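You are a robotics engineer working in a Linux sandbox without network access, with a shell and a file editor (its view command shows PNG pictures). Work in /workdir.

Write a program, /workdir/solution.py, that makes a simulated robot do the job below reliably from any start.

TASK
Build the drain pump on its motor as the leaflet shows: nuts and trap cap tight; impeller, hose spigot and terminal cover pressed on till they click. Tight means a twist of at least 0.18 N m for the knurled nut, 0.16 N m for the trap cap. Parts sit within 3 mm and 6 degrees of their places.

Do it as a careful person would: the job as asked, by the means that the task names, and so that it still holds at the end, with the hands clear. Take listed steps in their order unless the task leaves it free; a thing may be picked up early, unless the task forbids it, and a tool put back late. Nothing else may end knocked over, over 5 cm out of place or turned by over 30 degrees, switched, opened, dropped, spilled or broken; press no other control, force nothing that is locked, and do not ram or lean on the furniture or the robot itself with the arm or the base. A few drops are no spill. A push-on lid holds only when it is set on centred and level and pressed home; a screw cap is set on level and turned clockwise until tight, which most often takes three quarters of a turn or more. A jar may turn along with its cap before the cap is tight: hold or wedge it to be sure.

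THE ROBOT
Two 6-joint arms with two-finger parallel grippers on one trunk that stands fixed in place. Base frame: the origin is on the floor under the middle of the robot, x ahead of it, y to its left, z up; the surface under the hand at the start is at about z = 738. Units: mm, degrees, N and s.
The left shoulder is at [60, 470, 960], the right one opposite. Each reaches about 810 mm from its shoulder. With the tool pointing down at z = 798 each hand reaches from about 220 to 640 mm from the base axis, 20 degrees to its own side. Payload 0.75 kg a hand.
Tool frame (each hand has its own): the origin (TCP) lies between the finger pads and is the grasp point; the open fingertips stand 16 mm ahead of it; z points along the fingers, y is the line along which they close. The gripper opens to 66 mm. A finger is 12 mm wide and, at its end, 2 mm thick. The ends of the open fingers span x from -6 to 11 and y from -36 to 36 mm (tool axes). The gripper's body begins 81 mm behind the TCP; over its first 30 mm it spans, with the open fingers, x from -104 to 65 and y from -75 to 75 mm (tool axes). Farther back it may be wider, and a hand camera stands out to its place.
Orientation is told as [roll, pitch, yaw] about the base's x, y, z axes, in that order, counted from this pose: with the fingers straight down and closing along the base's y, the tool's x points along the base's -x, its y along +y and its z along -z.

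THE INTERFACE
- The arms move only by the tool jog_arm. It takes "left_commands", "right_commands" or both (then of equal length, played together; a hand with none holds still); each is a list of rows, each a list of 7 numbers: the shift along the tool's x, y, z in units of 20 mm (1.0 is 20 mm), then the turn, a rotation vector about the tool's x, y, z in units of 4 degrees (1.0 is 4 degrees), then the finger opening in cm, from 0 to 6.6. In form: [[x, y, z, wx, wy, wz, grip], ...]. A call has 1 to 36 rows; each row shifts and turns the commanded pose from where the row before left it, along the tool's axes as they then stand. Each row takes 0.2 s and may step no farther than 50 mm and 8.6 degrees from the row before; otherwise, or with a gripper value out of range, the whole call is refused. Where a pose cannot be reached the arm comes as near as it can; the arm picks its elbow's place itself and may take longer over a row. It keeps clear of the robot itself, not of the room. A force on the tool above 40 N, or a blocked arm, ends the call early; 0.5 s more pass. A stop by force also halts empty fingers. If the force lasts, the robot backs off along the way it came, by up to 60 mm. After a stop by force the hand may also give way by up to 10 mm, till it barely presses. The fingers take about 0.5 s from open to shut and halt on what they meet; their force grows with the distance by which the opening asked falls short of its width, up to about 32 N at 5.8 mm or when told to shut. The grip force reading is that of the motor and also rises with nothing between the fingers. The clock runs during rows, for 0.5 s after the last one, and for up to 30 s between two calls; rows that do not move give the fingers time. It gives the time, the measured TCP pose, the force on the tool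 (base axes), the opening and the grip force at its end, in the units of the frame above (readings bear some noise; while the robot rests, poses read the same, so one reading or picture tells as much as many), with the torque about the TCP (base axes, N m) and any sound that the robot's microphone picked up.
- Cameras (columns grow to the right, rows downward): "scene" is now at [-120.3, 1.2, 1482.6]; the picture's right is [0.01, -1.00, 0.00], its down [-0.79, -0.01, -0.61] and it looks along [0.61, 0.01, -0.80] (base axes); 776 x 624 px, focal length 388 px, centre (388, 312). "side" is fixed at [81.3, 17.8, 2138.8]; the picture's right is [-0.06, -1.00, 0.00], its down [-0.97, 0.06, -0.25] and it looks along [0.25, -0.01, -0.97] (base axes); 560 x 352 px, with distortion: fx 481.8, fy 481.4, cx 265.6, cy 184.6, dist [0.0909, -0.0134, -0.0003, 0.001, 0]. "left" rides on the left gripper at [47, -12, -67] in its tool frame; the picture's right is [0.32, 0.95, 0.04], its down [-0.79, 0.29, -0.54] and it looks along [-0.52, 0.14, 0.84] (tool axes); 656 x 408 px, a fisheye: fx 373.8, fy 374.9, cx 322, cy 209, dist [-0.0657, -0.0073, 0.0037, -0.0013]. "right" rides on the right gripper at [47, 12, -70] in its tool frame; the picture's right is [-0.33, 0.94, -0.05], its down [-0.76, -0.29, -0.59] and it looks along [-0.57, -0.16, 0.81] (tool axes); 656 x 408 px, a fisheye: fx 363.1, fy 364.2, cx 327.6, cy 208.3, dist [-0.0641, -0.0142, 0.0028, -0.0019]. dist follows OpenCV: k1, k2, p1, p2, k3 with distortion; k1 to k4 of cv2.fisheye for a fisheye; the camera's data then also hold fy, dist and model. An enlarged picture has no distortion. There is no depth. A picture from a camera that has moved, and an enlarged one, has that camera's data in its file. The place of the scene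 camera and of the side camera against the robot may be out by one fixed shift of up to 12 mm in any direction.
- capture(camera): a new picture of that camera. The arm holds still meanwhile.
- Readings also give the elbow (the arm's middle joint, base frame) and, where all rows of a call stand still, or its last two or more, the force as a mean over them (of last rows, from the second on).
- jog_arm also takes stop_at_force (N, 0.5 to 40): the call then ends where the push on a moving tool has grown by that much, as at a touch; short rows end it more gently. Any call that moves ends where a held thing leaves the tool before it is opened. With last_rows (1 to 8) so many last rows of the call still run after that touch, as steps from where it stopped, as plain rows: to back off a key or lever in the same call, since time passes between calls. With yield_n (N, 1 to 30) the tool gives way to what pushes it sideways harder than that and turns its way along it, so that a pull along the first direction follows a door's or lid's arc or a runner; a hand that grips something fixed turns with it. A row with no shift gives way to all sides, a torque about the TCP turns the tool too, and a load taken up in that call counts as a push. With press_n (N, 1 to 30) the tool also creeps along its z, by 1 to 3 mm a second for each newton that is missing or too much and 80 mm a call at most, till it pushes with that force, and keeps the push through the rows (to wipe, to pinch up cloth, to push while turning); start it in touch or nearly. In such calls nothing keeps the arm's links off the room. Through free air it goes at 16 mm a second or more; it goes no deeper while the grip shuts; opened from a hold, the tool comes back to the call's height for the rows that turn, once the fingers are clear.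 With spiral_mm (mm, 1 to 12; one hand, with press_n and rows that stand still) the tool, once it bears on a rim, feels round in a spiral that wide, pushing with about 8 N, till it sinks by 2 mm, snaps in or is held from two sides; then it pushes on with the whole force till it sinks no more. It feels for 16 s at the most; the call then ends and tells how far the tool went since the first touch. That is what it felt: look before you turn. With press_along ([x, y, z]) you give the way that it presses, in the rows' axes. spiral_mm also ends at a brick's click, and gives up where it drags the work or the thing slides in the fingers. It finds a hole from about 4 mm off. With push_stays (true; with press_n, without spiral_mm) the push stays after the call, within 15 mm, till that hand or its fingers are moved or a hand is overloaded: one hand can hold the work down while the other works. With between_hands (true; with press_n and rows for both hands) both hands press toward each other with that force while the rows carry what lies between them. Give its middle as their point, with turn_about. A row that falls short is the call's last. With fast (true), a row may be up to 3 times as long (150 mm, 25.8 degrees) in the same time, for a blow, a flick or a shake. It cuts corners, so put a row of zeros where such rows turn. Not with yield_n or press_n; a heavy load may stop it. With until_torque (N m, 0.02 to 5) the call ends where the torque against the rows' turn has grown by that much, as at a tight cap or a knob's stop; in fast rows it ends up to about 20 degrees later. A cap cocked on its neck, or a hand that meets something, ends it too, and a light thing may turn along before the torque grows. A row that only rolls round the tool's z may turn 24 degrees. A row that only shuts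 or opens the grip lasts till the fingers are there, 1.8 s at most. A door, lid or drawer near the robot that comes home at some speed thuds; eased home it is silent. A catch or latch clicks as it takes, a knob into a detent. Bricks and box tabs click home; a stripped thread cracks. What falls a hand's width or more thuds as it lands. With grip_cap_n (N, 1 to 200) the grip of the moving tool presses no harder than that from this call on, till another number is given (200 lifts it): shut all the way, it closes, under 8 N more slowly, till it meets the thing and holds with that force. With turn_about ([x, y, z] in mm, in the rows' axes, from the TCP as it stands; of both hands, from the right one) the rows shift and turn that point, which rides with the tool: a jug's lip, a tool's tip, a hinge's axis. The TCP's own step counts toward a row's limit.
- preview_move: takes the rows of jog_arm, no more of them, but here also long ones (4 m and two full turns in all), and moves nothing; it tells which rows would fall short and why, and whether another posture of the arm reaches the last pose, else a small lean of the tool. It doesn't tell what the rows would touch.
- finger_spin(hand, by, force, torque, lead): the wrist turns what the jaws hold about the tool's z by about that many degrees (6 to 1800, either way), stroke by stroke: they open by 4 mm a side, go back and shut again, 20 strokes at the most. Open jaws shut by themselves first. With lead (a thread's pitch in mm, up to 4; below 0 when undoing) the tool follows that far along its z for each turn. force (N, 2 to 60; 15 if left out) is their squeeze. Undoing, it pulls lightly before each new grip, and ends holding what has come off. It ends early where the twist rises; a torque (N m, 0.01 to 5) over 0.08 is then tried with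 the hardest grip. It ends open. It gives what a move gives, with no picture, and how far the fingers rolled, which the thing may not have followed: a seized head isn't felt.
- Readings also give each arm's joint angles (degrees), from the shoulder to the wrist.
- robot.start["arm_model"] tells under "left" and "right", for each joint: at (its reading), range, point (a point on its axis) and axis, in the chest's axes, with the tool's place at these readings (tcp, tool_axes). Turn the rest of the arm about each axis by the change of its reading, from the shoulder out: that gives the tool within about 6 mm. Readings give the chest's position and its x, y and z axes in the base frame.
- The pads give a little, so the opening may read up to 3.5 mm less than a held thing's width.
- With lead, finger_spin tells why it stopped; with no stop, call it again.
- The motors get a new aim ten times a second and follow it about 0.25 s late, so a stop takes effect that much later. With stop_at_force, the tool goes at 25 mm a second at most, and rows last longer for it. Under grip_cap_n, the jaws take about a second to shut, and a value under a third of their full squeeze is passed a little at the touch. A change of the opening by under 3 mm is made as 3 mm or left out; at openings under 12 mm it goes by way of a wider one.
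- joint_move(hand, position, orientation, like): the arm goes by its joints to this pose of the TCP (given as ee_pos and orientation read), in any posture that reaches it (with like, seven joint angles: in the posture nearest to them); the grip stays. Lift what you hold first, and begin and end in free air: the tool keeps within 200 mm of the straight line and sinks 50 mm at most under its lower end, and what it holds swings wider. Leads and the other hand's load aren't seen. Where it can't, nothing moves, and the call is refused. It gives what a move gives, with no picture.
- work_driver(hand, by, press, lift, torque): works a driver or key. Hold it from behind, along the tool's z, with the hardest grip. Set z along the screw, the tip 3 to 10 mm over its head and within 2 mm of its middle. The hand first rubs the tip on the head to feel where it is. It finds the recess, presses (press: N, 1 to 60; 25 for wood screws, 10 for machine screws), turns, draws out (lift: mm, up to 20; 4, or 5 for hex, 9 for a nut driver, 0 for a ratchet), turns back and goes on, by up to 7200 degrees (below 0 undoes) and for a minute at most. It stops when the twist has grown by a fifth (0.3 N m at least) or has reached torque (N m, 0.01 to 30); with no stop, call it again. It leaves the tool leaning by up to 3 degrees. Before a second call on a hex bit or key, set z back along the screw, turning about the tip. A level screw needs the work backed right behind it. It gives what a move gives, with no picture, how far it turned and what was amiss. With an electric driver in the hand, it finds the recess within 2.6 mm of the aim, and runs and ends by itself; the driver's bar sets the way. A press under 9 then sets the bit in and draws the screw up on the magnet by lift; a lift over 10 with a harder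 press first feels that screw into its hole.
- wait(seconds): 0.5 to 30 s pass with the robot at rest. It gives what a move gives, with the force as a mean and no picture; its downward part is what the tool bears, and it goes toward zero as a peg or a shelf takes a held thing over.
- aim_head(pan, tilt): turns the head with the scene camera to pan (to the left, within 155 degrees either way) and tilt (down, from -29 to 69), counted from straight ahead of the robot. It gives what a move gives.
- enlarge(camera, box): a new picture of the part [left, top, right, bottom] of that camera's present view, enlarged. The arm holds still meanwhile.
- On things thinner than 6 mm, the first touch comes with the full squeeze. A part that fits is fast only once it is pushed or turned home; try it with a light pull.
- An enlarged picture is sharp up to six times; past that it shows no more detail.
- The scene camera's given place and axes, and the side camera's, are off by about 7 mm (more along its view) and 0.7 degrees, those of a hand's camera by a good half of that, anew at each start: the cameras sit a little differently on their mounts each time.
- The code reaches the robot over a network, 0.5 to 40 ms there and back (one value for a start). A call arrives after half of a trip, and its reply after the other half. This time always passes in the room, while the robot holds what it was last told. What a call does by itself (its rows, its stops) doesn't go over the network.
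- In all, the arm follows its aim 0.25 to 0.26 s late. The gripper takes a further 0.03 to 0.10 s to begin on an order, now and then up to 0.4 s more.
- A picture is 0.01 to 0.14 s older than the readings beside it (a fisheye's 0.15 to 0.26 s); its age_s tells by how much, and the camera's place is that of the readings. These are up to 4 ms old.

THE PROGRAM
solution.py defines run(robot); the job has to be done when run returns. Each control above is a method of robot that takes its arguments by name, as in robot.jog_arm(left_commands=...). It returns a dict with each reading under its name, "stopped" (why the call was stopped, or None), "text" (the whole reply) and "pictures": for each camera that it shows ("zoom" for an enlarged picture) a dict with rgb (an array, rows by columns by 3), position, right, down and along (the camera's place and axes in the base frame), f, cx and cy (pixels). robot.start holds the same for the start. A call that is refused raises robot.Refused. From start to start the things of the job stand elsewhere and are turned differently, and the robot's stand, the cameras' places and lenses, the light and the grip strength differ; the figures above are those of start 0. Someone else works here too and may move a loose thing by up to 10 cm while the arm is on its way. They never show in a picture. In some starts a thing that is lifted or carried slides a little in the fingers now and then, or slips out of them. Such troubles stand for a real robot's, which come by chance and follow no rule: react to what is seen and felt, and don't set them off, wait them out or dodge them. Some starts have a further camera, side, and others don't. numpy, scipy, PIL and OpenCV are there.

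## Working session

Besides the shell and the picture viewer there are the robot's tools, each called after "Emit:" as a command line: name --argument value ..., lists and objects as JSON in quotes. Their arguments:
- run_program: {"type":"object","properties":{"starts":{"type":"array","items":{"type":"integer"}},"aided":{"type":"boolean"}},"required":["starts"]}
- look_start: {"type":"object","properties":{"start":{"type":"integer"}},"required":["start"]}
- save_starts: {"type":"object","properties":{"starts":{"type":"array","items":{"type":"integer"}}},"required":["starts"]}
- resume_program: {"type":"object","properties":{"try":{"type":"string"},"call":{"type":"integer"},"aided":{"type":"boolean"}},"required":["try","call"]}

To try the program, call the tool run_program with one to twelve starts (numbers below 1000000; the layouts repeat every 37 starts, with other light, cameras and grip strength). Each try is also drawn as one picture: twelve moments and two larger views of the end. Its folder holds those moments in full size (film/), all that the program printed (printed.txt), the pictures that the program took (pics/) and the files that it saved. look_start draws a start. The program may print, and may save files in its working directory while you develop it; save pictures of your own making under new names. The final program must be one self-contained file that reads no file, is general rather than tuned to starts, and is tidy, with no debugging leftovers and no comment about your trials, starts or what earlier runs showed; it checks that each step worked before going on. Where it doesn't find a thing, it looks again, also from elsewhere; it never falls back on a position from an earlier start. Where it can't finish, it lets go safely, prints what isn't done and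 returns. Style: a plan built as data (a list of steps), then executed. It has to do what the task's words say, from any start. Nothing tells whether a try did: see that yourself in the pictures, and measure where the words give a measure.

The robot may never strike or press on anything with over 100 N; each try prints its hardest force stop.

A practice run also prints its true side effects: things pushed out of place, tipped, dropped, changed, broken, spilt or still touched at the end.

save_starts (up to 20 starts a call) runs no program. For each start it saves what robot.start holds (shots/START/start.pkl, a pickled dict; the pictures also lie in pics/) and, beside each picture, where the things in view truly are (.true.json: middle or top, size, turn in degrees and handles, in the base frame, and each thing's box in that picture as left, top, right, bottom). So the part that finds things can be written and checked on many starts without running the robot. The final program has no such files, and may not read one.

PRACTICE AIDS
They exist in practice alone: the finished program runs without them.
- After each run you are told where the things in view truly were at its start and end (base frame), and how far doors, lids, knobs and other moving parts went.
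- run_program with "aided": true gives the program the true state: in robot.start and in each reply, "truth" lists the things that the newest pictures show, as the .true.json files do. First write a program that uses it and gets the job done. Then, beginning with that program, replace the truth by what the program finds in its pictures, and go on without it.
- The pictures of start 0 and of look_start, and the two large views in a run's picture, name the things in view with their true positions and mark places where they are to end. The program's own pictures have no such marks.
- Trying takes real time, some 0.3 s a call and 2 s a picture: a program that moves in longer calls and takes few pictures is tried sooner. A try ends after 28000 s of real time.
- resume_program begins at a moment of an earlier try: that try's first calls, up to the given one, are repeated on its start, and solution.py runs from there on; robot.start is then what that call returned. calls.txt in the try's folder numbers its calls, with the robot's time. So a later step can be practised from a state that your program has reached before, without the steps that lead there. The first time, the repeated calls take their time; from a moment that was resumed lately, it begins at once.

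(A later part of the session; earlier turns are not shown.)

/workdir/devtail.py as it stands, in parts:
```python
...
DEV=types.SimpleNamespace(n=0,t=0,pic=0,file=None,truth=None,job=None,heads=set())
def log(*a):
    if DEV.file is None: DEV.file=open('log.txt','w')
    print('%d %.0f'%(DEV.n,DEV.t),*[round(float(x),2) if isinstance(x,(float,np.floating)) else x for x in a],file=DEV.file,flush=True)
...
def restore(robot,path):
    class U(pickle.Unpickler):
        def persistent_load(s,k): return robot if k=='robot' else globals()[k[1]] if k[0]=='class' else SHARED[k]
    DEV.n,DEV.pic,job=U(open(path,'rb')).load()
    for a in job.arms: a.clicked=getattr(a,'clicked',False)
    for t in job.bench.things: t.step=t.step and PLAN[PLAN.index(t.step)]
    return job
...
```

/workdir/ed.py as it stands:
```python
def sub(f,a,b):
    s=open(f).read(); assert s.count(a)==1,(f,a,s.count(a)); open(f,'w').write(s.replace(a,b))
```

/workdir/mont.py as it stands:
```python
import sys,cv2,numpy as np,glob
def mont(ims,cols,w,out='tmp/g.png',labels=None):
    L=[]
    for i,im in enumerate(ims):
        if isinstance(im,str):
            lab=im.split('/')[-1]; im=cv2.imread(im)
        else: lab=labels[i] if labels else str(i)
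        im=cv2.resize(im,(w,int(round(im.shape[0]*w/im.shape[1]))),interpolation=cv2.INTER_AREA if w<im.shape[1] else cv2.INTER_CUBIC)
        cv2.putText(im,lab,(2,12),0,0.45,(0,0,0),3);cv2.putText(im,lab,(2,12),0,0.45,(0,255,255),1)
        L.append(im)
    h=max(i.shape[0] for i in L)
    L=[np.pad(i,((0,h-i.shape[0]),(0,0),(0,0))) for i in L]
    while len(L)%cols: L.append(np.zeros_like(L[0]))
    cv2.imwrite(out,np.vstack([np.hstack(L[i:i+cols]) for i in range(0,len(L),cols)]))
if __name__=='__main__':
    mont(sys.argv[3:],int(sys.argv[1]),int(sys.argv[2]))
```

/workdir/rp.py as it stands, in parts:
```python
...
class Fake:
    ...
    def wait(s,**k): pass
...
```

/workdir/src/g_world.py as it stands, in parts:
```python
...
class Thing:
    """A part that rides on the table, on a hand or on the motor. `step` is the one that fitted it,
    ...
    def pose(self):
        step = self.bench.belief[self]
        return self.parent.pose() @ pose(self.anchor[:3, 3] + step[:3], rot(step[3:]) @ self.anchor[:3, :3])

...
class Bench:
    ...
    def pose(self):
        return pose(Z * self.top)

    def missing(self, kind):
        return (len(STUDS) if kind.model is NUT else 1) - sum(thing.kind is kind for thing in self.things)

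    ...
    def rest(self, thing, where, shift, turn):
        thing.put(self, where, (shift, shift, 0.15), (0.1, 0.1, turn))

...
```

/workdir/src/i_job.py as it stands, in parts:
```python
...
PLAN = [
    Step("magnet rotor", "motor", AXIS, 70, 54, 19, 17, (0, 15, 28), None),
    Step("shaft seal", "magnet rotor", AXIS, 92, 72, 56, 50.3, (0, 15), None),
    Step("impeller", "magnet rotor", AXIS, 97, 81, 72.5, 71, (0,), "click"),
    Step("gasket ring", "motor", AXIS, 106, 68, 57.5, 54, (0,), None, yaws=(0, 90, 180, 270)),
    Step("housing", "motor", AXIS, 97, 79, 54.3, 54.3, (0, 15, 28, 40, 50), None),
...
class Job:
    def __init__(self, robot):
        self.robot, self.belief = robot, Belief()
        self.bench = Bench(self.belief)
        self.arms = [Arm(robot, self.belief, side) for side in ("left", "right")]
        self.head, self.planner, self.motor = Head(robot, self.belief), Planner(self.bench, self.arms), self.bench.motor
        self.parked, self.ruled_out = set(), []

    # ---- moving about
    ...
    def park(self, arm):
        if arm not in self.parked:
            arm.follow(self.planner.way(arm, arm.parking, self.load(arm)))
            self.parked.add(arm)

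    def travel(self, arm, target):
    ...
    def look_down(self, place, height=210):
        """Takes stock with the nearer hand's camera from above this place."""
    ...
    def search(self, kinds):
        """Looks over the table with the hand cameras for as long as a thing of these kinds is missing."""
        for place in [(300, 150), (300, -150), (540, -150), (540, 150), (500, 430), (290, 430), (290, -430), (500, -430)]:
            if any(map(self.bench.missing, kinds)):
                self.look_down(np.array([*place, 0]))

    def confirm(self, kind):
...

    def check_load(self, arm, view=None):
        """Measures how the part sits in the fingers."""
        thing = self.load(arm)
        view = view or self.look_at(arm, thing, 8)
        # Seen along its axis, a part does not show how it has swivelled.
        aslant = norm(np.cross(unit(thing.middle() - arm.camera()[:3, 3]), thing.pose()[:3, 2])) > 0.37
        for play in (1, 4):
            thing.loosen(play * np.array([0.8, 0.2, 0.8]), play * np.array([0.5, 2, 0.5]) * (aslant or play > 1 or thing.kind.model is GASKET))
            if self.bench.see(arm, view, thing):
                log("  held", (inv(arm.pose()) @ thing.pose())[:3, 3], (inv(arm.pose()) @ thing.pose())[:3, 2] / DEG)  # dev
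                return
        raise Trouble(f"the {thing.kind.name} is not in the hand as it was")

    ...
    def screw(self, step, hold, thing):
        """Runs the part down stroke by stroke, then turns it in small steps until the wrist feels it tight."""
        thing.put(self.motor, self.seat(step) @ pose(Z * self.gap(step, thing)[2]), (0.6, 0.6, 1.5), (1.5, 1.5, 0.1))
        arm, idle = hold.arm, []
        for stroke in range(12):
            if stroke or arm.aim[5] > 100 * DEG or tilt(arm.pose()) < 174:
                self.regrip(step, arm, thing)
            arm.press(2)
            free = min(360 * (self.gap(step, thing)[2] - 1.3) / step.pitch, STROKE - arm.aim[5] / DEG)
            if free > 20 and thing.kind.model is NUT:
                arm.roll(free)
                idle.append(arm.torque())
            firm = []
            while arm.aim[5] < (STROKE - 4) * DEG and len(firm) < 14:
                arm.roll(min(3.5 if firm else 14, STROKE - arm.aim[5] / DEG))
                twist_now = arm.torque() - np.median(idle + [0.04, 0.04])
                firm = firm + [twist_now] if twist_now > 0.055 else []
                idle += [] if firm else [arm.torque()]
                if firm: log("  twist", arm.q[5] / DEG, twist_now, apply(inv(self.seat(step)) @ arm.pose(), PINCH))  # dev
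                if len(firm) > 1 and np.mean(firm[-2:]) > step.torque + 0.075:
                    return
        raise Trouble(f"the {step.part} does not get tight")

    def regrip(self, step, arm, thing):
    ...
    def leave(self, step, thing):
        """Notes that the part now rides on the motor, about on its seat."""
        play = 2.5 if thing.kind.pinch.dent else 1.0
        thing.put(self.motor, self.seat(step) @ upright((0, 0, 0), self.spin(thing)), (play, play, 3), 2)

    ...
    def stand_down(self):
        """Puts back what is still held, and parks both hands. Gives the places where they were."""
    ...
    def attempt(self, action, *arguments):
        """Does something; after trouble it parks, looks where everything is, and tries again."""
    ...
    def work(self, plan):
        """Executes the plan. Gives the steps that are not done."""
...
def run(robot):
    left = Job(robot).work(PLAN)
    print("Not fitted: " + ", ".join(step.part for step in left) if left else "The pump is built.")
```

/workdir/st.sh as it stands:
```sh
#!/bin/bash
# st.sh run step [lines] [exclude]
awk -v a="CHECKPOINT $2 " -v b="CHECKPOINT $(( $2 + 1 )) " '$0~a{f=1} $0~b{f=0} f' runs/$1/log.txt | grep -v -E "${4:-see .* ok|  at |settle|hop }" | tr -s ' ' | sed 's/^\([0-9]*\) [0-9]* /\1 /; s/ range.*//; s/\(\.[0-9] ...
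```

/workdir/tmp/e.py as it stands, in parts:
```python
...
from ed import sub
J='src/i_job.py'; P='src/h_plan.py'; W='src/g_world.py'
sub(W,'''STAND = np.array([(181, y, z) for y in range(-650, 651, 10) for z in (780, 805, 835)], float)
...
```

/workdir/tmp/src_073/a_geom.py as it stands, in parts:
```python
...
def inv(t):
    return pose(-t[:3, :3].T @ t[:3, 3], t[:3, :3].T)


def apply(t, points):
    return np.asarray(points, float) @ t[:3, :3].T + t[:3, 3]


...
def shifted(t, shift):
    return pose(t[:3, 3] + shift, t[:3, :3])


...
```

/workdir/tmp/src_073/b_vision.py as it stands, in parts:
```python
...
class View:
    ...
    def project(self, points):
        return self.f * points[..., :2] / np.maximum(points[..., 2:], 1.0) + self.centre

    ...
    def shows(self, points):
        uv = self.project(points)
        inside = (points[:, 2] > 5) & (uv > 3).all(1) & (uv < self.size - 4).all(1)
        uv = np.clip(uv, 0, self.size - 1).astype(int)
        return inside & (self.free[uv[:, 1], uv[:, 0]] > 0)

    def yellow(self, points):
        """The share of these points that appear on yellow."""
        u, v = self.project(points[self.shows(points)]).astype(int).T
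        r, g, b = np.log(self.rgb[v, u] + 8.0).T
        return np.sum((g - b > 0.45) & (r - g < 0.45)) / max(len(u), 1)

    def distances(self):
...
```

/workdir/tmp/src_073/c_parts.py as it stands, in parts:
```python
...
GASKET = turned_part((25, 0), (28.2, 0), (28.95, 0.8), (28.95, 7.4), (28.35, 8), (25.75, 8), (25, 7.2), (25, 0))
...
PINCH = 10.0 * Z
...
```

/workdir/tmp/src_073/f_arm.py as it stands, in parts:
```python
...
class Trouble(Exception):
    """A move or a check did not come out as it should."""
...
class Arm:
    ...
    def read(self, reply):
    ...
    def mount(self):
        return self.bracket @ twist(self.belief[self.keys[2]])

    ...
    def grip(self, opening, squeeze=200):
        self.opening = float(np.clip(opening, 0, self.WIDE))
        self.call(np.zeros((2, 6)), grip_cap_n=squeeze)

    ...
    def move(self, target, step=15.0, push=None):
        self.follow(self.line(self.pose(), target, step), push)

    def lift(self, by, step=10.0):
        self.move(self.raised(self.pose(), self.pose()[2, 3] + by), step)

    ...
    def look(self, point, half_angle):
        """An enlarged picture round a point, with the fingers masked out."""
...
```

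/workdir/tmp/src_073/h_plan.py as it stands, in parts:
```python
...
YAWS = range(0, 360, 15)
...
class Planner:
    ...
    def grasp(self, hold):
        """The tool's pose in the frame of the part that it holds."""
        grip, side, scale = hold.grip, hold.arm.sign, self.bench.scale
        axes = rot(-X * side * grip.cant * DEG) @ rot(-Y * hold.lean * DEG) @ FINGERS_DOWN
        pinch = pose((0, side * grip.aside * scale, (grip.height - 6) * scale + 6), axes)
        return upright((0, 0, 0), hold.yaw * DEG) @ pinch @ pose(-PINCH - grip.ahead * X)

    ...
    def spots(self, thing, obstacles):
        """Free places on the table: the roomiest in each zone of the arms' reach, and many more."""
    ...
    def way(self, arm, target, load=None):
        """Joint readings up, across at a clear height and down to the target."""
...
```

Emit:
resume_program --try "080_start93" --call 477 --aided true

```text
start 93: the program ran to its end; ended at 779 s after 39 calls; force stops 0; side effects: the hand isn't clear of dp gasket; picture: runs/081_start93/film.png
truly, at the start (base frame, mm): pump motor middle [560.0, 68.0, 784.0], turned 44.0 degrees; magnet rotor middle [351.0, -122.0, 761.0], turned 150.0 degrees; shaft seal middle [416.0, -233.0, 738.0]; gasket ring middle [400.0, 375.0, 734.0]; pump housing middle [652.0, 287.0, 766.0], turned 53.0 degrees; check valve middle [321.0, -388.0, 743.0], turned -172.0 degrees; coin strainer middle [633.0, -419.0, 749.0], turned -57.0 degrees; impeller middle [449.0, 498.0, 741.0], turned 126.0 degrees; knurled nut middle [412.0, -22.0, 738.0], turned -128.0 degrees; knurled nut middle [356.0, -290.0, 738.0], turned -99.0 degrees; knurled nut middle [513.0, -211.0, 738.0], turned -50.0 degrees; hose spigot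 middle [535.0, -148.0, 746.0], turned 67.0 degrees; trap cap middle [511.0, 443.0, 744.0], turned -89.0 degrees; terminal cover middle [460.0, -203.0, 740.0], turned 161.0 degrees; rotor block middle [428.0, 196.0, 759.0], turned -120.0 degrees
truly, at the end (base frame, mm): pump motor middle [391.0, -106.0, 784.0], turned 40.0 degrees; magnet rotor middle [384.0, -97.0, 775.0], turned -167.0 degrees; shaft seal middle [384.0, -96.0, 784.0]; gasket ring middle [445.0, -276.0, 734.0]; pump housing middle [652.0, 287.0, 766.0], turned 53.0 degrees; check valve middle [321.0, -388.0, 743.0], turned -172.0 degrees; coin strainer middle [633.0, -419.0, 749.0], turned -57.0 degrees; impeller middle [384.0, -97.0, 806.0], turned 79.0 degrees; knurled nut middle [410.0, -408.0, 738.0], turned 158.0 degrees; knurled nut middle [356.0, -290.0, 738.0], turned -99.0 degrees; knurled nut middle [513.0, -211.0, 738.0], turned -50.0 degrees; hose spigot middle [380.0, -489.0, 746.0], turned 134.0 degrees; trap cap middle [511.0, 443.0, 744.0], turned -89.0 degrees; terminal cover middle [516.0, -397.0, 740.0], turned 180.0 degrees; rubber mount middle [826.0, -556.0, 745.0], turned -61.0 degrees
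```

```bash
cd /workdir; cut -c1-170 runs/081_start93/log.txt | head -30; python mont.py 4 300 runs/081_start93/x_*.jpg
```

```text
479 728 [[ 354.   96.]
 [ 402.  372.]
 [ 462. -300.]]
479 728 [ 462.   -300.    728.46]
482 731 RED park [0.04, 0.16] [[270.0, -468.0, 1055.0]] [ 278.81 -500.61 1068.78]
486 736 RED down [0.04, 0.16] [[446.0, -279.0, 749.0]] [ 464.7  -304.86  761.87]
490 741 RED shake [0.04, 0.16] [[449.0, -281.0, 752.0]] [ 467.47 -307.01  764.63]
495 746 RED close [0.04, 0.16] [[451.0, -278.0, 751.0]] [ 468.82 -304.24  764.09]
503 756 RED rub [0.04, 0.16] [[448.0, -279.0, 751.0]] [ 466.93 -304.78  763.33]
509 763 RED pry [0.04, 0.15] [[450.0, -278.0, 753.0]] [ 468.24 -304.27  765.36]
516 779 RED twist [0.0, 0.12] [[445.0, -276.0, 734.0]] [ 466.82 -304.62  763.98]
```

View /workdir/tmp/g.png

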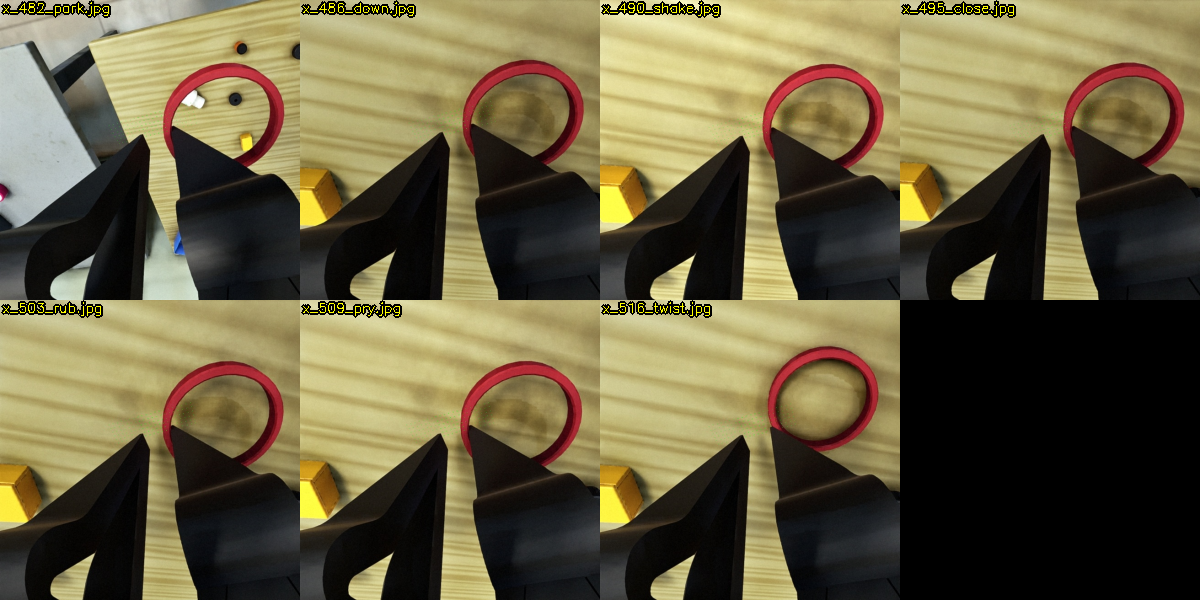

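```bash
cd /workdir; grep -n '^PINCH\|^Grip\|^Kind\|gasket ring\|^RUBBER\|PINCH =' src/[a-h]*.py | cut -c1-200; sed -n 120,250p src/g_xfind.py
```

```text
src/c_parts.py:46:RUBBER = (GASKET, SEAL)
src/c_parts.py:60:Grip = namedtuple("Grip", "height width ahead dent cant aside", defaults=(3.0, 0, 0, 0))
src/c_parts.py:65:Kind = namedtuple("Kind", "name model paint postures period pinch waist squeeze", defaults=(None, None, 200))
src/c_parts.py:73:    Kind("gasket ring", GASKET, [RED], [UP], 0, Grip(7, 4, 3, 1.8, 14, 27), Grip(7, 4, 3, 1.8, 0, 27)),
src/c_parts.py:89:PINCH = 10.0 * Z
        _, _, boxes, middles = cv2.connectedComponentsWithStats(cv2.dilate(np.uint8(inner > 0), np.ones((5, 5))))
        cells = [*np.argwhere((mass > 0.04) & (mass >= cv2.dilate(mass, np.ones((size // 2 | 1,) * 2)))),
                 *middles[(boxes[:, 2:4].max(1) > 0.6 * size) & (boxes[:, 2:4].max(1) < 2.6 * size), ::-1].astype(int)]
        merit, found = mass * cv2.blur(np.float32(self.wood | (self.colours == UNSEEN)), (2 * size + 50,) * 2) ** 2, []
        for cell in sorted(cells, key=lambda cell: -merit[tuple(cell)]):
            if merit[tuple(cell)] > 0.012 and all(norm(cell - other) > size / 3 for other in found):
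                found.append(cell)
        return found[:count]

    def placed(self, kind, cell, axes):
        """The pose with these axes in which the thing rests on the table and appears at that cell."""
        middle = axes[:, 2] * kind.model.height * self.bench.scale / 2
        height = middle[2] - (kind.model.cloud @ axes[2]).min(initial=0) * self.bench.scale
        ray = np.r_[cell + self.CORNER, self.bench.top] - self.eye
        return pose(self.eye + ray * (1 + height / ray[2]) - middle, axes)

    def match(self, kind, cell, axes, riders):
        """Slides the thing's painted outline round a cell. Gives the best likeness and the pose there."""
        size = math.hypot(kind.model.radius, kind.model.height / 2)
        step = int(size / 42) + 1
        half, play = int((1.25 * size + 9) / step), int((12 + 0.35 * size) / step)
        grid = (np.indices((2 * half + 1,) * 2).reshape(2, -1).T - half) * step + cell + self.CORNER
        where = self.placed(kind, cell, axes)
        nearest, paint = np.full(len(grid), np.inf), np.full(len(grid), WOOD)
        for part, offset in [(kind, np.eye(4))] + riders:
            eye, points = (apply(inv(where @ offset), p) / self.bench.scale for p in (self.eye, np.c_[grid, 0 * paint + self.bench.top]))
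            share = part.model.first_hit(eye, points)
            hit = np.flatnonzero(share < nearest)
            nearest[hit], paint[hit] = share[hit], part.paint[0]
            for colour, normal, beyond in part.paint[1:]:
                paint[hit[(eye + share[hit, None] * (points[hit] - eye)) @ normal > beyond]] = colour
        paint = paint.reshape(2 * half + 1, -1)
        rim = np.abs(cv2.distanceTransform(np.uint8(paint == WOOD), cv2.DIST_L2, 3) - 3.5) < 2.1
        rows, columns = (np.clip(at + step * np.arange(-half - play, half + play + 1), 0, most - 1) for at, most in zip(cell, self.SIZE))
        patch = self.colours[np.ix_(rows, columns)]
        layers = [(np.select([patch == WOOD, patch == UNSEEN], [0, -0.1], -0.8), rim / rim.sum())]
        layers += [(np.select([patch == WOOD, patch == UNSEEN, patch == colour], [0, 0.55, 1], 0.45), (paint == colour) / (paint != WOOD).sum())
                   for colour in np.unique(paint)[1:]]
        _, best, _, at = cv2.minMaxLoc(sum(cv2.matchTemplate(np.float32(seen), np.float32(shape), cv2.TM_CCORR) for seen, shape in layers))
        return best, self.placed(kind, cell + step * (np.array(at[::-1]) - play), axes)

    def sighting(self, kind, cell, riders=()):
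        """The likeness and the pose of such a thing near that cell, by its colours and then by its edges."""
        guesses = []
        for rank, (tip, spin) in enumerate(kind.postures):
            full = 360 if tip % 180 else kind.period or 1
            turns = [rot(Z * yaw * DEG) @ rot(Y * tip * DEG) @ rot(Z * spin * DEG) for yaw in range(0, full, 15)]
            if kind.paint == [WOOD]:
                guesses += [(0.6, self.placed(kind, cell, axes), rank, 11) for axes in turns]
            else:
                guesses += [(*guess, rank, 2.5) for guess in sorted((self.match(kind, cell, axes, list(riders)) for axes in turns), key=lambda guess: -guess[0])[:3]]
        least, results = max(0.5, max(guess[0] for guess in guesses) - 0.12), [(-math.inf, 0.0, None)]
        for likeness, where, rank, shift in guesses:
            if likeness > least:
                spread = spread_about(pose(Z * kind.model.height / 2, where[:3, :3].T), (shift, shift, 0), (0, 0, 6))
                start = self.bench.nominal(inv(self.camera) @ where)
                fit = self.view.find(kind.model, start, np.c_[spread, np.r_[inv(start)[:3, 3] * self.bench.doubt, 0, 0, 0]])
                found = self.camera @ fit.pose
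                where = self.placed(kind, self.cell(apply(found, Z * kind.model.height / 2)), found[:3, :3])
                results.append((likeness + (fit.support - 0.3) * (fit.count / 150) ** 0.4 - (0.02 if kind in self.bench.fallen else 0.15) * bool(rank), likeness + fit.support, where))
        return max(results, key=lambda result: result[0])[1:]

    def clutter(self):
        """Points on the fronts of the large things that stand on the table and are no part of the job."""
        wood = cv2.morphologyEx(np.uint8(self.wood), cv2.MORPH_OPEN, np.ones((25, 25)))
        table = cv2.erode(self.table, np.ones((81, 81)), borderValue=0)
        bulk = cv2.morphologyEx(np.uint8(~self.wood & (self.colours != UNSEEN)), cv2.MORPH_CLOSE, np.ones((9, 9)))
        bulk = cv2.morphologyEx(bulk, cv2.MORPH_OPEN, np.ones((25, 25))) & (cv2.blur(np.float32(self.colours == BLACK), (61, 61)) < 0.35)
        points = [np.zeros((0, 3))]
        for cell in np.argwhere((bulk & table)[::12, ::12]) * 12:
            foot = cell + self.CORNER
            way, far = unit(foot - self.eye[:2]), norm(foot - self.eye[:2])
            ray = tuple(np.clip(cell + np.outer(np.arange(-30, 620, 10), way), 0, np.subtract(self.SIZE, 1)).astype(int).T)
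            if foot[0] > 480 and abs(foot[1]) < 660 and not bulk[ray][:3].all():
                length = 10 * np.argmax(np.r_[(wood & table)[ray][3:], 1])
                points.append([(*foot, z) for z in self.bench.top + np.arange(0, (self.eye[2] - self.bench.top) * length / (far + length) + 9, 18)])
        return np.vstack(points)

    def ground(self):
        """A grid of places that lie well inside the table's edges."""
        cells = np.argwhere(cv2.erode(self.table, np.ones((61, 61)), borderValue=0)[::12, ::12]) * 12.0
        # The floor in front of the table may have its colour, but is darker.
        light, columns = cv2.blur(self.light, (9, 9)), np.arange(230, 1330, 8)
        steps = (np.clip(light[12:] - light[:-12], 0, 0.35) - 0.15) * (self.colours[12:] == WOOD)
        for slope in np.linspace(-0.2, 0.2, 81):
            rows = np.clip(np.arange(20, 260, 2)[:, None] + slope * (columns - 780), 0, None).astype(int)
            for row in 26 + 2 * np.flatnonzero(steps[rows, columns].sum(1) > 7):
                cells = cells[cells[:, 0] > row + slope * (cells[:, 1] - 780) + 36]
        return cells + self.CORNER


def take_stock(bench, eye, view, ruled_out=()):
    """Checks the known things against a picture, forgets those that are gone and looks for all that are missing."""
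    chart, motor = Chart(bench, view, eye.camera()), bench.motor
    if motor.parent:
        motor.loosen((2, 2, 0), (0, 0, 1))
    if not motor.parent or chart.shows(motor.cloud()) > 0.75 and not bench.see(eye, view, motor, 0.4):
        riders = [(thing.kind, inv(motor.pose()) @ thing.pose()) for thing in bench.things if thing.parent is motor]
        score, where = max([(0, None)] + [chart.sighting(motor.kind, cell, riders) for cell in chart.blobs(motor.kind, 4)], key=lambda found: found[0])
        for rock in (0, 1.5) if score > 1.1 else ():
            bench.rest(motor, where, 30, 5)
            motor.loosen((0, 0, rock), (rock, rock, 0))
            if bench.see(eye, view, motor):
                break
        else:
            raise Trouble("the motor is not in sight")
        chart = Chart(bench, view, eye.camera())
    for thing in sorted(bench.things, key=lambda thing: (thing.loose, -thing.kind.model.radius)):
        if thing.loose and chart.shows(thing.cloud()) > 0.75 and not bench.see(eye, view, thing, 0.4):
            bench.things.remove(thing)
        else:
            chart.cover(thing)
    for least in (1.4, 1.12):
        sightings = [(*chart.sighting(kind, cell), kind) for kind in KINDS.values() if bench.missing(kind)
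                     for cell in chart.blobs(kind, (2 if least > 1.3 else 7) + 2 * bench.missing(kind))]
        for score, where, kind in sorted(sightings, key=lambda found: -found[0]):
            if score > least and bench.missing(kind) and chart.shows(apply(where, kind.model.cloud)) > (0.3 if score > 1.45 else 0.7) \
                    and not any(other is kind and norm(place - where[:3, 3]) < 30 for other, place in ruled_out):
                thing = Thing(kind, bench)
                bench.things.append(thing)
                bench.rest(thing, where, 25, 6)
                if kind in bench.fallen and cKDTree(motor.cloud()).query(thing.cloud())[0].min() < 25:
                    thing.loosen((0, 0, 4), (5, 5, 0))
                bench.see(eye, view, thing, search=False)
                chart.cover(thing)
                log("found", kind.name, score, thing.middle(), tilt(where))  # dev
    return chart
```

```bash
cd /workdir && python - <<'E'
from ed import sub
sub('src/b_vision.py','''    def yellow(self, points):
        """The share of these points that appear on yellow."""
        u, v = self.project(points[self.shows(points)]).astype(int).T
        r, g, b = np.log(self.rgb[v, u] + 8.0).T
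        return np.sum((g - b > 0.45) & (r - g < 0.45)) / max(len(u), 1)
''','''    def tints(self, points):
        u, v = self.project(points[self.shows(points)]).astype(int).T
        return np.log(self.rgb[v, u] + 8.0).T

    def yellow(self, points):
        """The share of these points that appear on yellow."""
        r, g, b = self.tints(points)
        return np.sum((g - b > 0.45) & (r - g < 0.45)) / max(len(r), 1)

    def red(self, points):
        r, g, b = self.tints(points)
        return np.sum(r - 1.3 * g + 0.3 * b > 0.55) / max(len(r), 1)
''')
sub('src/i_job.py','''        """Looks over the table with the hand cameras for as long as a thing of these kinds is missing."""
''','''        """Looks over the table with the hand cameras for as long as a thing of these kinds is missing."""
        for arm, kind in itertools.product(self.arms, kinds):
            if kind.model is GASKET and self.bench.missing(kind) and self.ring_clings(arm):
                self.wipe(arm, Thing(kind, self.bench))
''')
sub('src/i_job.py','''    def check_load(self, arm, view=None):''','''    def ring_clings(self, arm):
        """Whether the ring has stayed on a fingertip."""
        self.park(arm)
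        arm.grip(14)
        tips = apply(inv(arm.mount()), list(itertools.product(range(8, 20, 2), range(-19, 20, 2), [14])))
        log("  red", arm.look(apply(arm.pose(), PINCH), 33).red(tips))  # dev
        return arm.look(apply(arm.pose(), PINCH), 33).red(tips) > 0.03

    def wipe(self, arm, ring):
        """Leans the hand both ways just over a free place, so that the table twists the ring off the finger."""
        self.bench.rest(ring, arm.parking, 0, 0)
        obstacles, ways = self.bench.obstacles(), []
        for spot in np.vstack(self.planner.spots(ring, obstacles)):
            where = pose((*spot, self.bench.top + 1.5))
            holds = self.planner.holds(ring.kind, where, ring.kind.waist, (30, -30), obstacles, YAWS[::2])
            pairs = [(hold, hold._replace(lean=-hold.lean)) for hold in holds if hold.arm is arm and hold._replace(lean=-hold.lean) in holds]
            ways += [(sum(map(holds.get, pair)), [where @ self.planner.grasp(hold) for hold in pair]) for pair in pairs]
        if not ways:
            raise Trouble("no room to wipe the ring off the finger")
        tools = min(ways, key=lambda way: way[0])[1]
        self.planner.tried += tools
        self.travel(arm, shifted(tools[0], 25 * Z))
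        for tool in tools:
            arm.move(shifted(tool, 25 * Z))
            arm.move(tool, 4.0)
            arm.lift(22, 6.0)
        self.bench.fallen.append(ring.kind)
        self.look_down(tools[0][:3, 3], 170)

    def check_load(self, arm, view=None):''')
E
cat > exp24.py <<'E'
def experiment(robot):
    job=restore(robot,'/workdir/runs/080_start93/cp/3.pkl'); DEV.n=477; log('CHECKPOINT 3 ')
    for a in job.arms: a.read(robot.wait(seconds=.5)); job.parked.add(a); a.opening=66
    th=[t for t in job.bench.things if t.kind.model is GASKET][0]; job.leave(PLAN[3],th)
    job.attempt(job.fit,PLAN[3]); job.attempt(job.fit,PLAN[4]); job.stand_down()
E
python build.py all devtail.py exp24.py "run=guarded(spied(experiment))"
```

```text
import ok 2215 lines
```

Emit:
resume_program --try "080_start93" --call 477 --aided true

```text
start 93: the program ran to its end; ended at 920 s after 137 calls; force stops 0; side effects: none; picture: runs/082_start93/film.png
truly, at the start (base frame, mm): pump motor middle [560.0, 68.0, 784.0], turned 44.0 degrees; magnet rotor middle [351.0, -122.0, 761.0], turned 150.0 degrees; shaft seal middle [416.0, -233.0, 738.0]; gasket ring middle [400.0, 375.0, 734.0]; pump housing middle [652.0, 287.0, 766.0], turned 53.0 degrees; check valve middle [321.0, -388.0, 743.0], turned -172.0 degrees; coin strainer middle [633.0, -419.0, 749.0], turned -57.0 degrees; impeller middle [449.0, 498.0, 741.0], turned 126.0 degrees; knurled nut middle [412.0, -22.0, 738.0], turned -128.0 degrees; knurled nut middle [356.0, -290.0, 738.0], turned -99.0 degrees; knurled nut middle [513.0, -211.0, 738.0], turned -50.0 degrees; hose spigot middle [535.0, -148.0, 746.0], turned 67.0 degrees; trap cap middle [511.0, 443.0, 744.0], turned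 -89.0 degrees; terminal cover middle [460.0, -203.0, 740.0], turned 161.0 degrees; rotor block middle [428.0, 196.0, 759.0], turned -120.0 degrees
truly, at the end (base frame, mm): pump motor middle [391.0, -106.0, 784.0], turned 40.0 degrees; pump housing middle [380.0, -84.0, 817.0], turned 40.0 degrees; check valve middle [321.0, -388.0, 743.0], turned -172.0 degrees; coin strainer middle [633.0, -419.0, 749.0], turned -57.0 degrees; knurled nut middle [410.0, -408.0, 738.0], turned 158.0 degrees; knurled nut middle [356.0, -290.0, 738.0], turned -99.0 degrees; knurled nut middle [513.0, -211.0, 738.0], turned -50.0 degrees; hose spigot middle [380.0, -489.0, 746.0], turned 134.0 degrees; trap cap middle [511.0, 443.0, 744.0], turned -89.0 degrees; terminal cover middle [516.0, -397.0, 740.0], turned 180.0 degrees
Trouble: the gasket ring does not show on its seat.
```

```bash
cd /workdir && ./st.sh 082_start93 3 40 'see |  at |settle|hop |among|yellow|width|held'; ./st.sh 080_start92 3 30 'see |  at |settle|hop |among|yellow' | head -12;  ./st.sh 080_start89 0 30 'see .* (motor|housing) |settle|among|yellow' | head -14
```

```text
477 CHECKPOINT 3 
484 seated False [0. 0. 0.] 0.18
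488 seated False [-0. 0. 0.] 0.17
501 red 0.0
506 red 0.11
520 found gasket ring 1.7 [ 485.2 -483.5 732.0] 0.0
520 TROUBLE the gasket ring does not show on its seat
539 take gasket ring right 0 45 (7, 4, 3, 1.8, 0, 27)
549 down [0.3 1. 1.8]
556 hangs [1.0 0.0 4.2]
560 hangs [ 0.4 -0.1 4.9]
566 lowered [-0.8 1.1 6.0] -0.45
572 seated True [-0.8 0.0 -0.0] 0.91
576 seated True [-1. 0.0 0.2] 1.05
576 TRUTH gasket ring [-1.1 -0.4 -0.3] tilt None yaw None motor [391.0, -106.0] 40.0
576 take housing left 28 255 (75.3, 48, 3.0, 0, 0, 0)
599 lowered [-0.4 -0.4 1.4] 1.57
600 lowered [0.1 2.0 0.7 ] 0.71
606 seated True [-0.1 0.6 0.1] 0.19
610 seated True [-0.1 0.6 0.0] 0.22
610 TRUTH housing [ 0.3 0.3 -0.3] tilt 0 yaw 40.0 motor [391.0, -106.0] 40.0
255 CHECKPOINT 3 call 255
255 take gasket ring left 0 0 (7, 4, 3, 1.8, 0, 27)
265 down [0.4 0.6 1.3]
266 width 2.1 3.7 3.1
270 held [ 2.1 -23.1 20.0] [ 5.6 -5.0 -56.8 ]
270 hangs [-0.4 2.7 4.4 ]
274 taken 0 0.86
277 held [ 2.1 -23.1 20.9] [ 6.7 -5.3 -56.6]
283 take gasket ring right 0 105 (7, 4, 3, 1.8, 0, 27)
294 down [-0.2 -0.0 0.3 ]
295 ! jog_arm {'stopped': 'stopped in row 2 (right hand): the held thing left the tool; the commanded pose is now the measured one
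295 TROUBLE the right arm was stopped in row 2 (right hand): the held thing left the tool; the commanded pose is now the measured 
145 CHECKPOINT 0 call 145
145 take magnet rotor left 28 300 (50, 13, 3.0, 0, 0, 0)
150 see 25 magnet rotor ok 0.7 402 [-0.2 1. 1.1 -0.6 -0.5 0.1]
152 at [ 0.0 0.2 -0.3]
153 width 11.9 13.0 13.3
154 ! jog_arm {'stopped': 'stopped in row 7 (left hand): the held thing left the tool; the commanded pose is now the measured one'
154 TROUBLE the left arm was stopped in row 7 (left hand): the held thing left the tool; the commanded pose is now the measured on
155 MOVED magnet rotor [546.0, 297.0, 773.0] tilt 1 by 19.65
168 see 26 rotor block ok 0.7 105 [ 1.4 -0.3 1.1 -0.3 0.5 -0.1]
168 see 26 gasket ring ok 0.8 198 [ 0.4 0.3 -0.5 -0.3 -0.2 -0. ]
168 see 26 trap cap ok 0.8 87 [ 1.3 -0.6 -1. 0. -0.7 0. ]
168 see 26 impeller ok 0.6 100 [-0.1 -0.2 -0.3 -0.3 -0.1 0. ]
168 see 26 terminal cover ok 0.6 76 [-0.2 1.4 1.6 -0.1 1. -0.3]
168 see 26 coin strainer ok 0.8 94 [ 3.1 -1.6 -3.7 0.8 1.1 0. ]
```

```bash
cd /workdir && python - <<'E'
from ed import sub
sub('src/i_job.py','''        self.parked, self.ruled_out = set(), []
''','''        self.parked, self.ruled_out, self.twists = set(), [], {}
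''')
sub('src/i_job.py','''step.torque + 0.075:
                    return
''','''step.torque + 0.075:
                    self.twists[step] = np.mean(firm[-2:])
                    return
''')
sub('src/i_job.py','''    left = Job(robot).work(PLAN)
''','''    job = Job(robot)
    left = job.work(PLAN)
    print("Tightened: " + (", ".join(f"{step.part} {twist:.2f} N m" for step, twist in job.twists.items()) or "nothing"))
''')
sub('devtail.py','''    for a in job.arms: a.clicked''','''    job.twists=getattr(job,'twists',{})
    for a in job.arms: a.clicked''')
E
grep -n 'STUDS =\|^AXIS\|STUDS,' src/c_parts.py | head; python build.py all devtail.py "run=guarded(spied(run))"; python -c "
import solution as s
print(len({st:1 for st in s.PLAN}))"; rm -f log.txt; cat src/a_geom.py src/c_parts.py
```

```text
5:STUDS = [tuple(60 * toward(angle * DEG)[:2]) for angle in (90, -35, 215)]
6:AXIS, OUTLET, TERMINALS = (0, 0), tuple(62 * toward(28 * DEG)[:2]), (0, -72.2)
import ok 2212 lines
13
import contextlib
import functools
import itertools
import math
from collections import namedtuple

import cv2
import numpy as np
from scipy.spatial import cKDTree
from scipy.spatial.transform import Rotation

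cv2.setNumThreads(1)
DEG = math.pi / 180
X, Y, Z = np.eye(3)


# ---------------------------------------------------------------- poses (4 x 4, mm)

def rot(vector):
    return cv2.Rodrigues(np.asarray(vector, float))[0]


def rotvec(matrix):
    return Rotation.from_matrix(matrix[:3, :3]).as_rotvec()


def pose(position=(0, 0, 0), rotation=None):
    result = np.eye(4)
    result[:3, 3] = position
    if rotation is not None:
        result[:3, :3] = rotation
    return result


def inv(t):
    return pose(-t[:3, :3].T @ t[:3, 3], t[:3, :3].T)


def apply(t, points):
    return np.asarray(points, float) @ t[:3, :3].T + t[:3, 3]


def unit(vector):
    return vector / (np.linalg.norm(vector, axis=-1, keepdims=True) + 1e-12)


def norm(vector):
    return float(np.linalg.norm(vector))


def wrap(angle, period=2 * math.pi):
    return (angle + period / 2) % period - period / 2


def heading(vector):
    return math.atan2(vector[1], vector[0])


def tilt(t):
    """The angle in degrees between a pose's z and that of its frame."""
    return math.atan2(norm(t[:2, 2]), t[2, 2]) / DEG


def toward(angle):
    return np.array([math.cos(angle), math.sin(angle), 0.0])


def shifted(t, shift):
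    return pose(t[:3, 3] + shift, t[:3, :3])


def turned(t, vector, about):
    """The pose after a turn (rotation vector, base axes) about a point."""
    r = rot(vector)
    return pose(about + r @ (t[:3, 3] - about), r @ t[:3, :3])


def twist(step):
    """Pose from three shifts and a rotation vector."""
    return pose(step[:3], rot(step[3:]))


def untwist(t):
    return np.r_[t[:3, 3], rotvec(t)]


def upright(position, yaw=0.0):
    return pose(position, rot(Z * yaw))


def turn_between(a, b):
    """Rotation vector of the least turn that takes direction a to direction b."""
    axis = np.cross(a, b)
    return unit(axis) * math.atan2(norm(axis), a @ b)


# ---------------------------------------------------------------- the pump, at its nominal size

STUDS = [tuple(60 * toward(angle * DEG)[:2]) for angle in (90, -35, 215)]
AXIS, OUTLET, TERMINALS = (0, 0), tuple(62 * toward(28 * DEG)[:2]), (0, -72.2)


def turned_part(*outline):
    return Model([(0, 0, outline)])


@functools.lru_cache(maxsize=None)
def squeezed_seal(dent, inner=7.3, outer=16.2, height=15):
    """The shaft seal when it is pressed in from both sides along y, so that it bulges along x."""
    def radius(round_radius, angle):
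        return round_radius + dent * (0.45 * math.cos(angle) ** 2 - math.sin(angle) ** 2)

    angles = np.linspace(0, 2 * math.pi, 25)
    rims = [[radius(r, a) * toward(a) + z * Z for a in angles] for r in (inner, outer) for z in (0.4, height - 0.4)]
    return Model(blockers=[(radius(inner, a) + 0.5, radius(outer, a) - 0.7, -outer / 8, outer / 8, 0.4, height - 0.4, a) for a in angles[1:]],
                 lines=[pair for rim in rims for pair in zip(rim, rim[1:])])


MOTOR = Model(
    [(0, 0, [(24, 6), (24, 46.6), (37, 46.6), (37, 54), (23.9, 54), (23.9, 56.8), (17.4, 56.8), (17, 45), (11, 45), (11, 12)])]
    + [(x, y, [(6.9, 6), (6.9, 90.3), (3, 90.3), (3, 114), (2.2, 115), (0, 115)]) for x, y in STUDS],
    [(-75, 75, -105, 80, 5.5, 6, 0), (-24.2, 24.2, -90, -56, 42, 45.7, 0), (-14.2, 14.2, -79.3, -65, 45.7, 51.4, 0),
     (-44, 44, -90.4, -88.6, 6, 44.2, 0), (-44, 44, -45.3, -43.5, 6, 44.2, 0),
     (4, 10, -72.5, -71.9, 51.4, 60.8, 0), (-10, -4, -72.5, -71.9, 51.4, 60.8, 0)]
    + [(30, 68.5, -8.5, 8.5, 47, 53.7, heading(stud)) for stud in STUDS],
    [(-40, 40, -88, -46, 7, 42, 0), (-31, 31, -44, 12, 14, 35, 0), (-28, 28, -95, -90, 14, 35, 0)])
HOUSING = Model(
    [(0, 0, [(29.5, 0), (37, 0), (37, 46), (35, 48), (28, 48), (28, 64), (24, 64), (24, 75), (23, 76), (20.4, 76),
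             (18.9, 74.5), (18.9, 42.4), (11.6, 42.4), (11.6, 40), (29.5, 40), (29.5, 0)]),
     (*OUTLET, [(0, 16), (16.6, 16), (16.6, 38), (13, 38), (13, 52.5), (12, 53.6), (10.6, 53.6), (9.4, 52.4), (9.4, 34), (0, 34)])]
    + [(x, y, [(3.7, 36), (10.6, 36), (10.6, 48), (3.7, 48), (3.7, 36)]) for x, y in STUDS],
    [(33, 54, -4.9, 4.9, 36.4, 47.6, heading(stud)) for stud in STUDS],
    [(33, 50, -8, 8, 18, 36, heading(OUTLET))])
ROTOR = turned_part((0, 0), (8, 0), (9.9, 2), (9.9, 32.3), (9.2, 33), (6.5, 33), (6.5, 53.9), (5.3, 55.1), (3, 55.1),
                    (3, 63.3), (2.2, 64.2), (0, 64.2))
SEAL = turned_part((6.9, 0), (15.4, 0), (16.4, 1), (16.4, 14), (15.4, 15), (8.15, 15), (6.9, 13.75), (6.9, 0))
IMPELLER = Model([(0, 0, [(0, 0), (8, 0), (8, 20.5), (6.5, 22), (0, 22)])],
                 [(7, 22, -1.45, 1.45, 0.1, 11.8, yaw * DEG) for yaw in (45, 135, 225, 315)])
GASKET = turned_part((25, 0), (28.2, 0), (28.95, 0.8), (28.95, 7.4), (28.35, 8), (25.75, 8), (25, 7.2), (25, 0))
RUBBER = (GASKET, SEAL)
NUT = turned_part((3.25, 0), (7, 0), (7, 5.2), (12.4, 5.2), (12.4, 14.95), (11.35, 16), (3.25, 16), (3.25, 0))
VALVE = turned_part((0, 0), (8, 0), (8.95, 1), (8.95, 20), (8.95, 22.5), (6, 26), (0, 26))
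SPIGOT = turned_part((14.5, 0), (16.5, 0), (16.5, 29), (14.4, 31), (11.1, 31), (11.1, 51), (10, 52), (7.8, 52), (7.8, 27),
                     (13.4, 27), (13.4, 1.2), (14.5, 0))
STRAINER = turned_part((0, 0), (16.5, 0), (18.55, 1.6), (18.55, 39.4), (17.95, 40), (15.45, 40), (15.45, 3), (0, 3))
CAP = turned_part((0, 26), (24.5, 26), (24.5, 0), (27.95, 0), (27.95, 27.9), (26.95, 29), (0, 29))
COVER = Model([], [(-17.9, 17.9, -10.9, 10.9, 0.1, 17, 0), (-17.7, 17.7, -10.7, 10.7, 12, 19.8, 0), (-14.7, 14.7, -7.7, 7.7, 0.1, 3, 0)],
              lines=[((x, y, 0), (x, y, 17)) for x in (-15, 15) for y in (-10.9, 10.9)])
BLOCK = Model([(0, 0, [(11, 20.02), (11, 3)])], [(-30, 30, -30, 30, 0, 20, 0)])

WOOD, BLACK, PALE, BLUE, GREEN, RED, YELLOW, UNSEEN = range(8)
# A grip is across the part's axis, which crosses the pads `ahead` of the tool's z. Rubber is held by a `dent`
# of so many mm. A cant of 90 degrees takes the part by its ends. A ring is taken by its wall, `aside` of its axis.
Grip = namedtuple("Grip", "height width ahead dent cant aside", defaults=(3.0, 0, 0, 0))
# paint: a colour, then (colour, normal, offset) for what lies beyond a plane;
# postures: (tilt, spin) in degrees in which it can lie, the usual one first;
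# period: the turn in degrees after which it fits again, 0 for any turn;
# pinch: the grip to fit the part with; waist: the grip to carry it with; squeeze in N
Kind = namedtuple("Kind", "name model paint postures period pinch waist squeeze", defaults=(None, None, 200))
UP, SIDE, OVER = (0, 0), (90, 0), (180, 0)
KINDS = {kind.name: kind for kind in [
    Kind("motor", MOTOR, [BLACK, (RED, -Y, 46), (PALE, -Z, -6.1)], [UP], 360),
    Kind("housing", HOUSING, [PALE], [UP], 360, Grip(75.3, 48), Grip(75.3, 48), 30),
    Kind("magnet rotor", ROTOR, [BLACK, (PALE, Z, 33.1)], [UP, SIDE], 0, Grip(50, 13), Grip(28, 20), 15),
    Kind("shaft seal", SEAL, [BLUE], [UP, SIDE], 0, Grip(13, 33, 3, 3.8), Grip(11, 33, 3, 3.8), 10),
    Kind("impeller", IMPELLER, [PALE], [UP, SIDE, (135, 0)], 90, Grip(19.5, 16), Grip(20, 16), 30),
    Kind("gasket ring", GASKET, [RED], [UP], 0, Grip(7, 4, 3, 1.8, 14, 27), Grip(7, 4, 3, 1.8, 0, 27)),
    Kind("knurled nut", NUT, [BLACK], [UP, SIDE, OVER], 0, Grip(12.5, 25, 0), Grip(12.5, 25), 30),
    Kind("check valve", VALVE, [RED, (BLACK, Z, 20)], [UP, SIDE, OVER], 0, Grip(22, 18), Grip(16, 18), 12),
    Kind("hose spigot", SPIGOT, [PALE], [SIDE, UP, OVER], 0, Grip(40, 22), Grip(21, 33), 30),
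    Kind("coin strainer", STRAINER, [GREEN], [UP, SIDE, OVER], 0, Grip(36, 37), Grip(28, 37), 12),
    Kind("trap cap", CAP, [BLACK], [UP, SIDE, OVER], 0, Grip(16, 56, 0), Grip(16, 56), 25),
    Kind("terminal cover", COVER, [YELLOW], [UP, SIDE, (90, 90), OVER], 180, Grip(14, 22), Grip(12, 22), 25),
    Kind("rotor block", BLOCK, [WOOD], [UP, SIDE, OVER], 90),
]}


# ---------------------------------------------------------------- the hand, in the tool's frame

# rail, hand camera, body with the spare camera mount, wrist: (x0, x1, half width, z0, z1)
HAND_BOXES = [(-30, 24, 77, -110, -79), (20, 64, 26, -92, -67), (-118, 24, 29, -150, -98), (-42, 42, 42, -240, -150)]
HAND_CORNERS = np.array([(x, y, z1) for x0, x1, half, _, z1 in HAND_BOXES for x in (x0, x1) for y in (-half, half)])
PINCH = 10.0 * Z


def finger_edges(width):
    """The edges of both fingers that stand out in a hand camera's picture, in the tool's frame."""
    edges = [((-1.27, -0.07, 16), (-15.71, 3.96, -24)), ((8.61, 3.52, 14), (14.25, 15.76, -14)), ((8.21, -0.07, 16), (-1.27, -0.07, 16))]
    return Model(lines=[[(x, side * (width / 2 + y), z) for x, y, z in edge] for edge in edges for side in (-1, 1)])


def hand_room(points, opening):
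    """How near a hand comes to any of these points of its tool frame; negative where it meets them."""
    x, y, z = points[:, 0], np.abs(points[:, 1]), points[:, 2]
    back = np.clip(16 - z, 0, 75)
    solids = [(x - 8.5 - 0.25 * back, -1.5 - 0.4 * back - x, y - opening / 2 - np.minimum(2.5 + 0.44 * back, 30), z - 16, -81 - z)]
    solids += [(x0 - x, x - x1, y - half, z0 - z, z - z1) for x0, x1, half, z0, z1 in HAND_BOXES]
    room = 200.0
    for gaps in solids:
        gaps = np.array(gaps)
        room = (np.linalg.norm(np.maximum(gaps, 0), axis=0) + np.minimum(gaps.max(0), 0)).min(initial=room)
    return room
```

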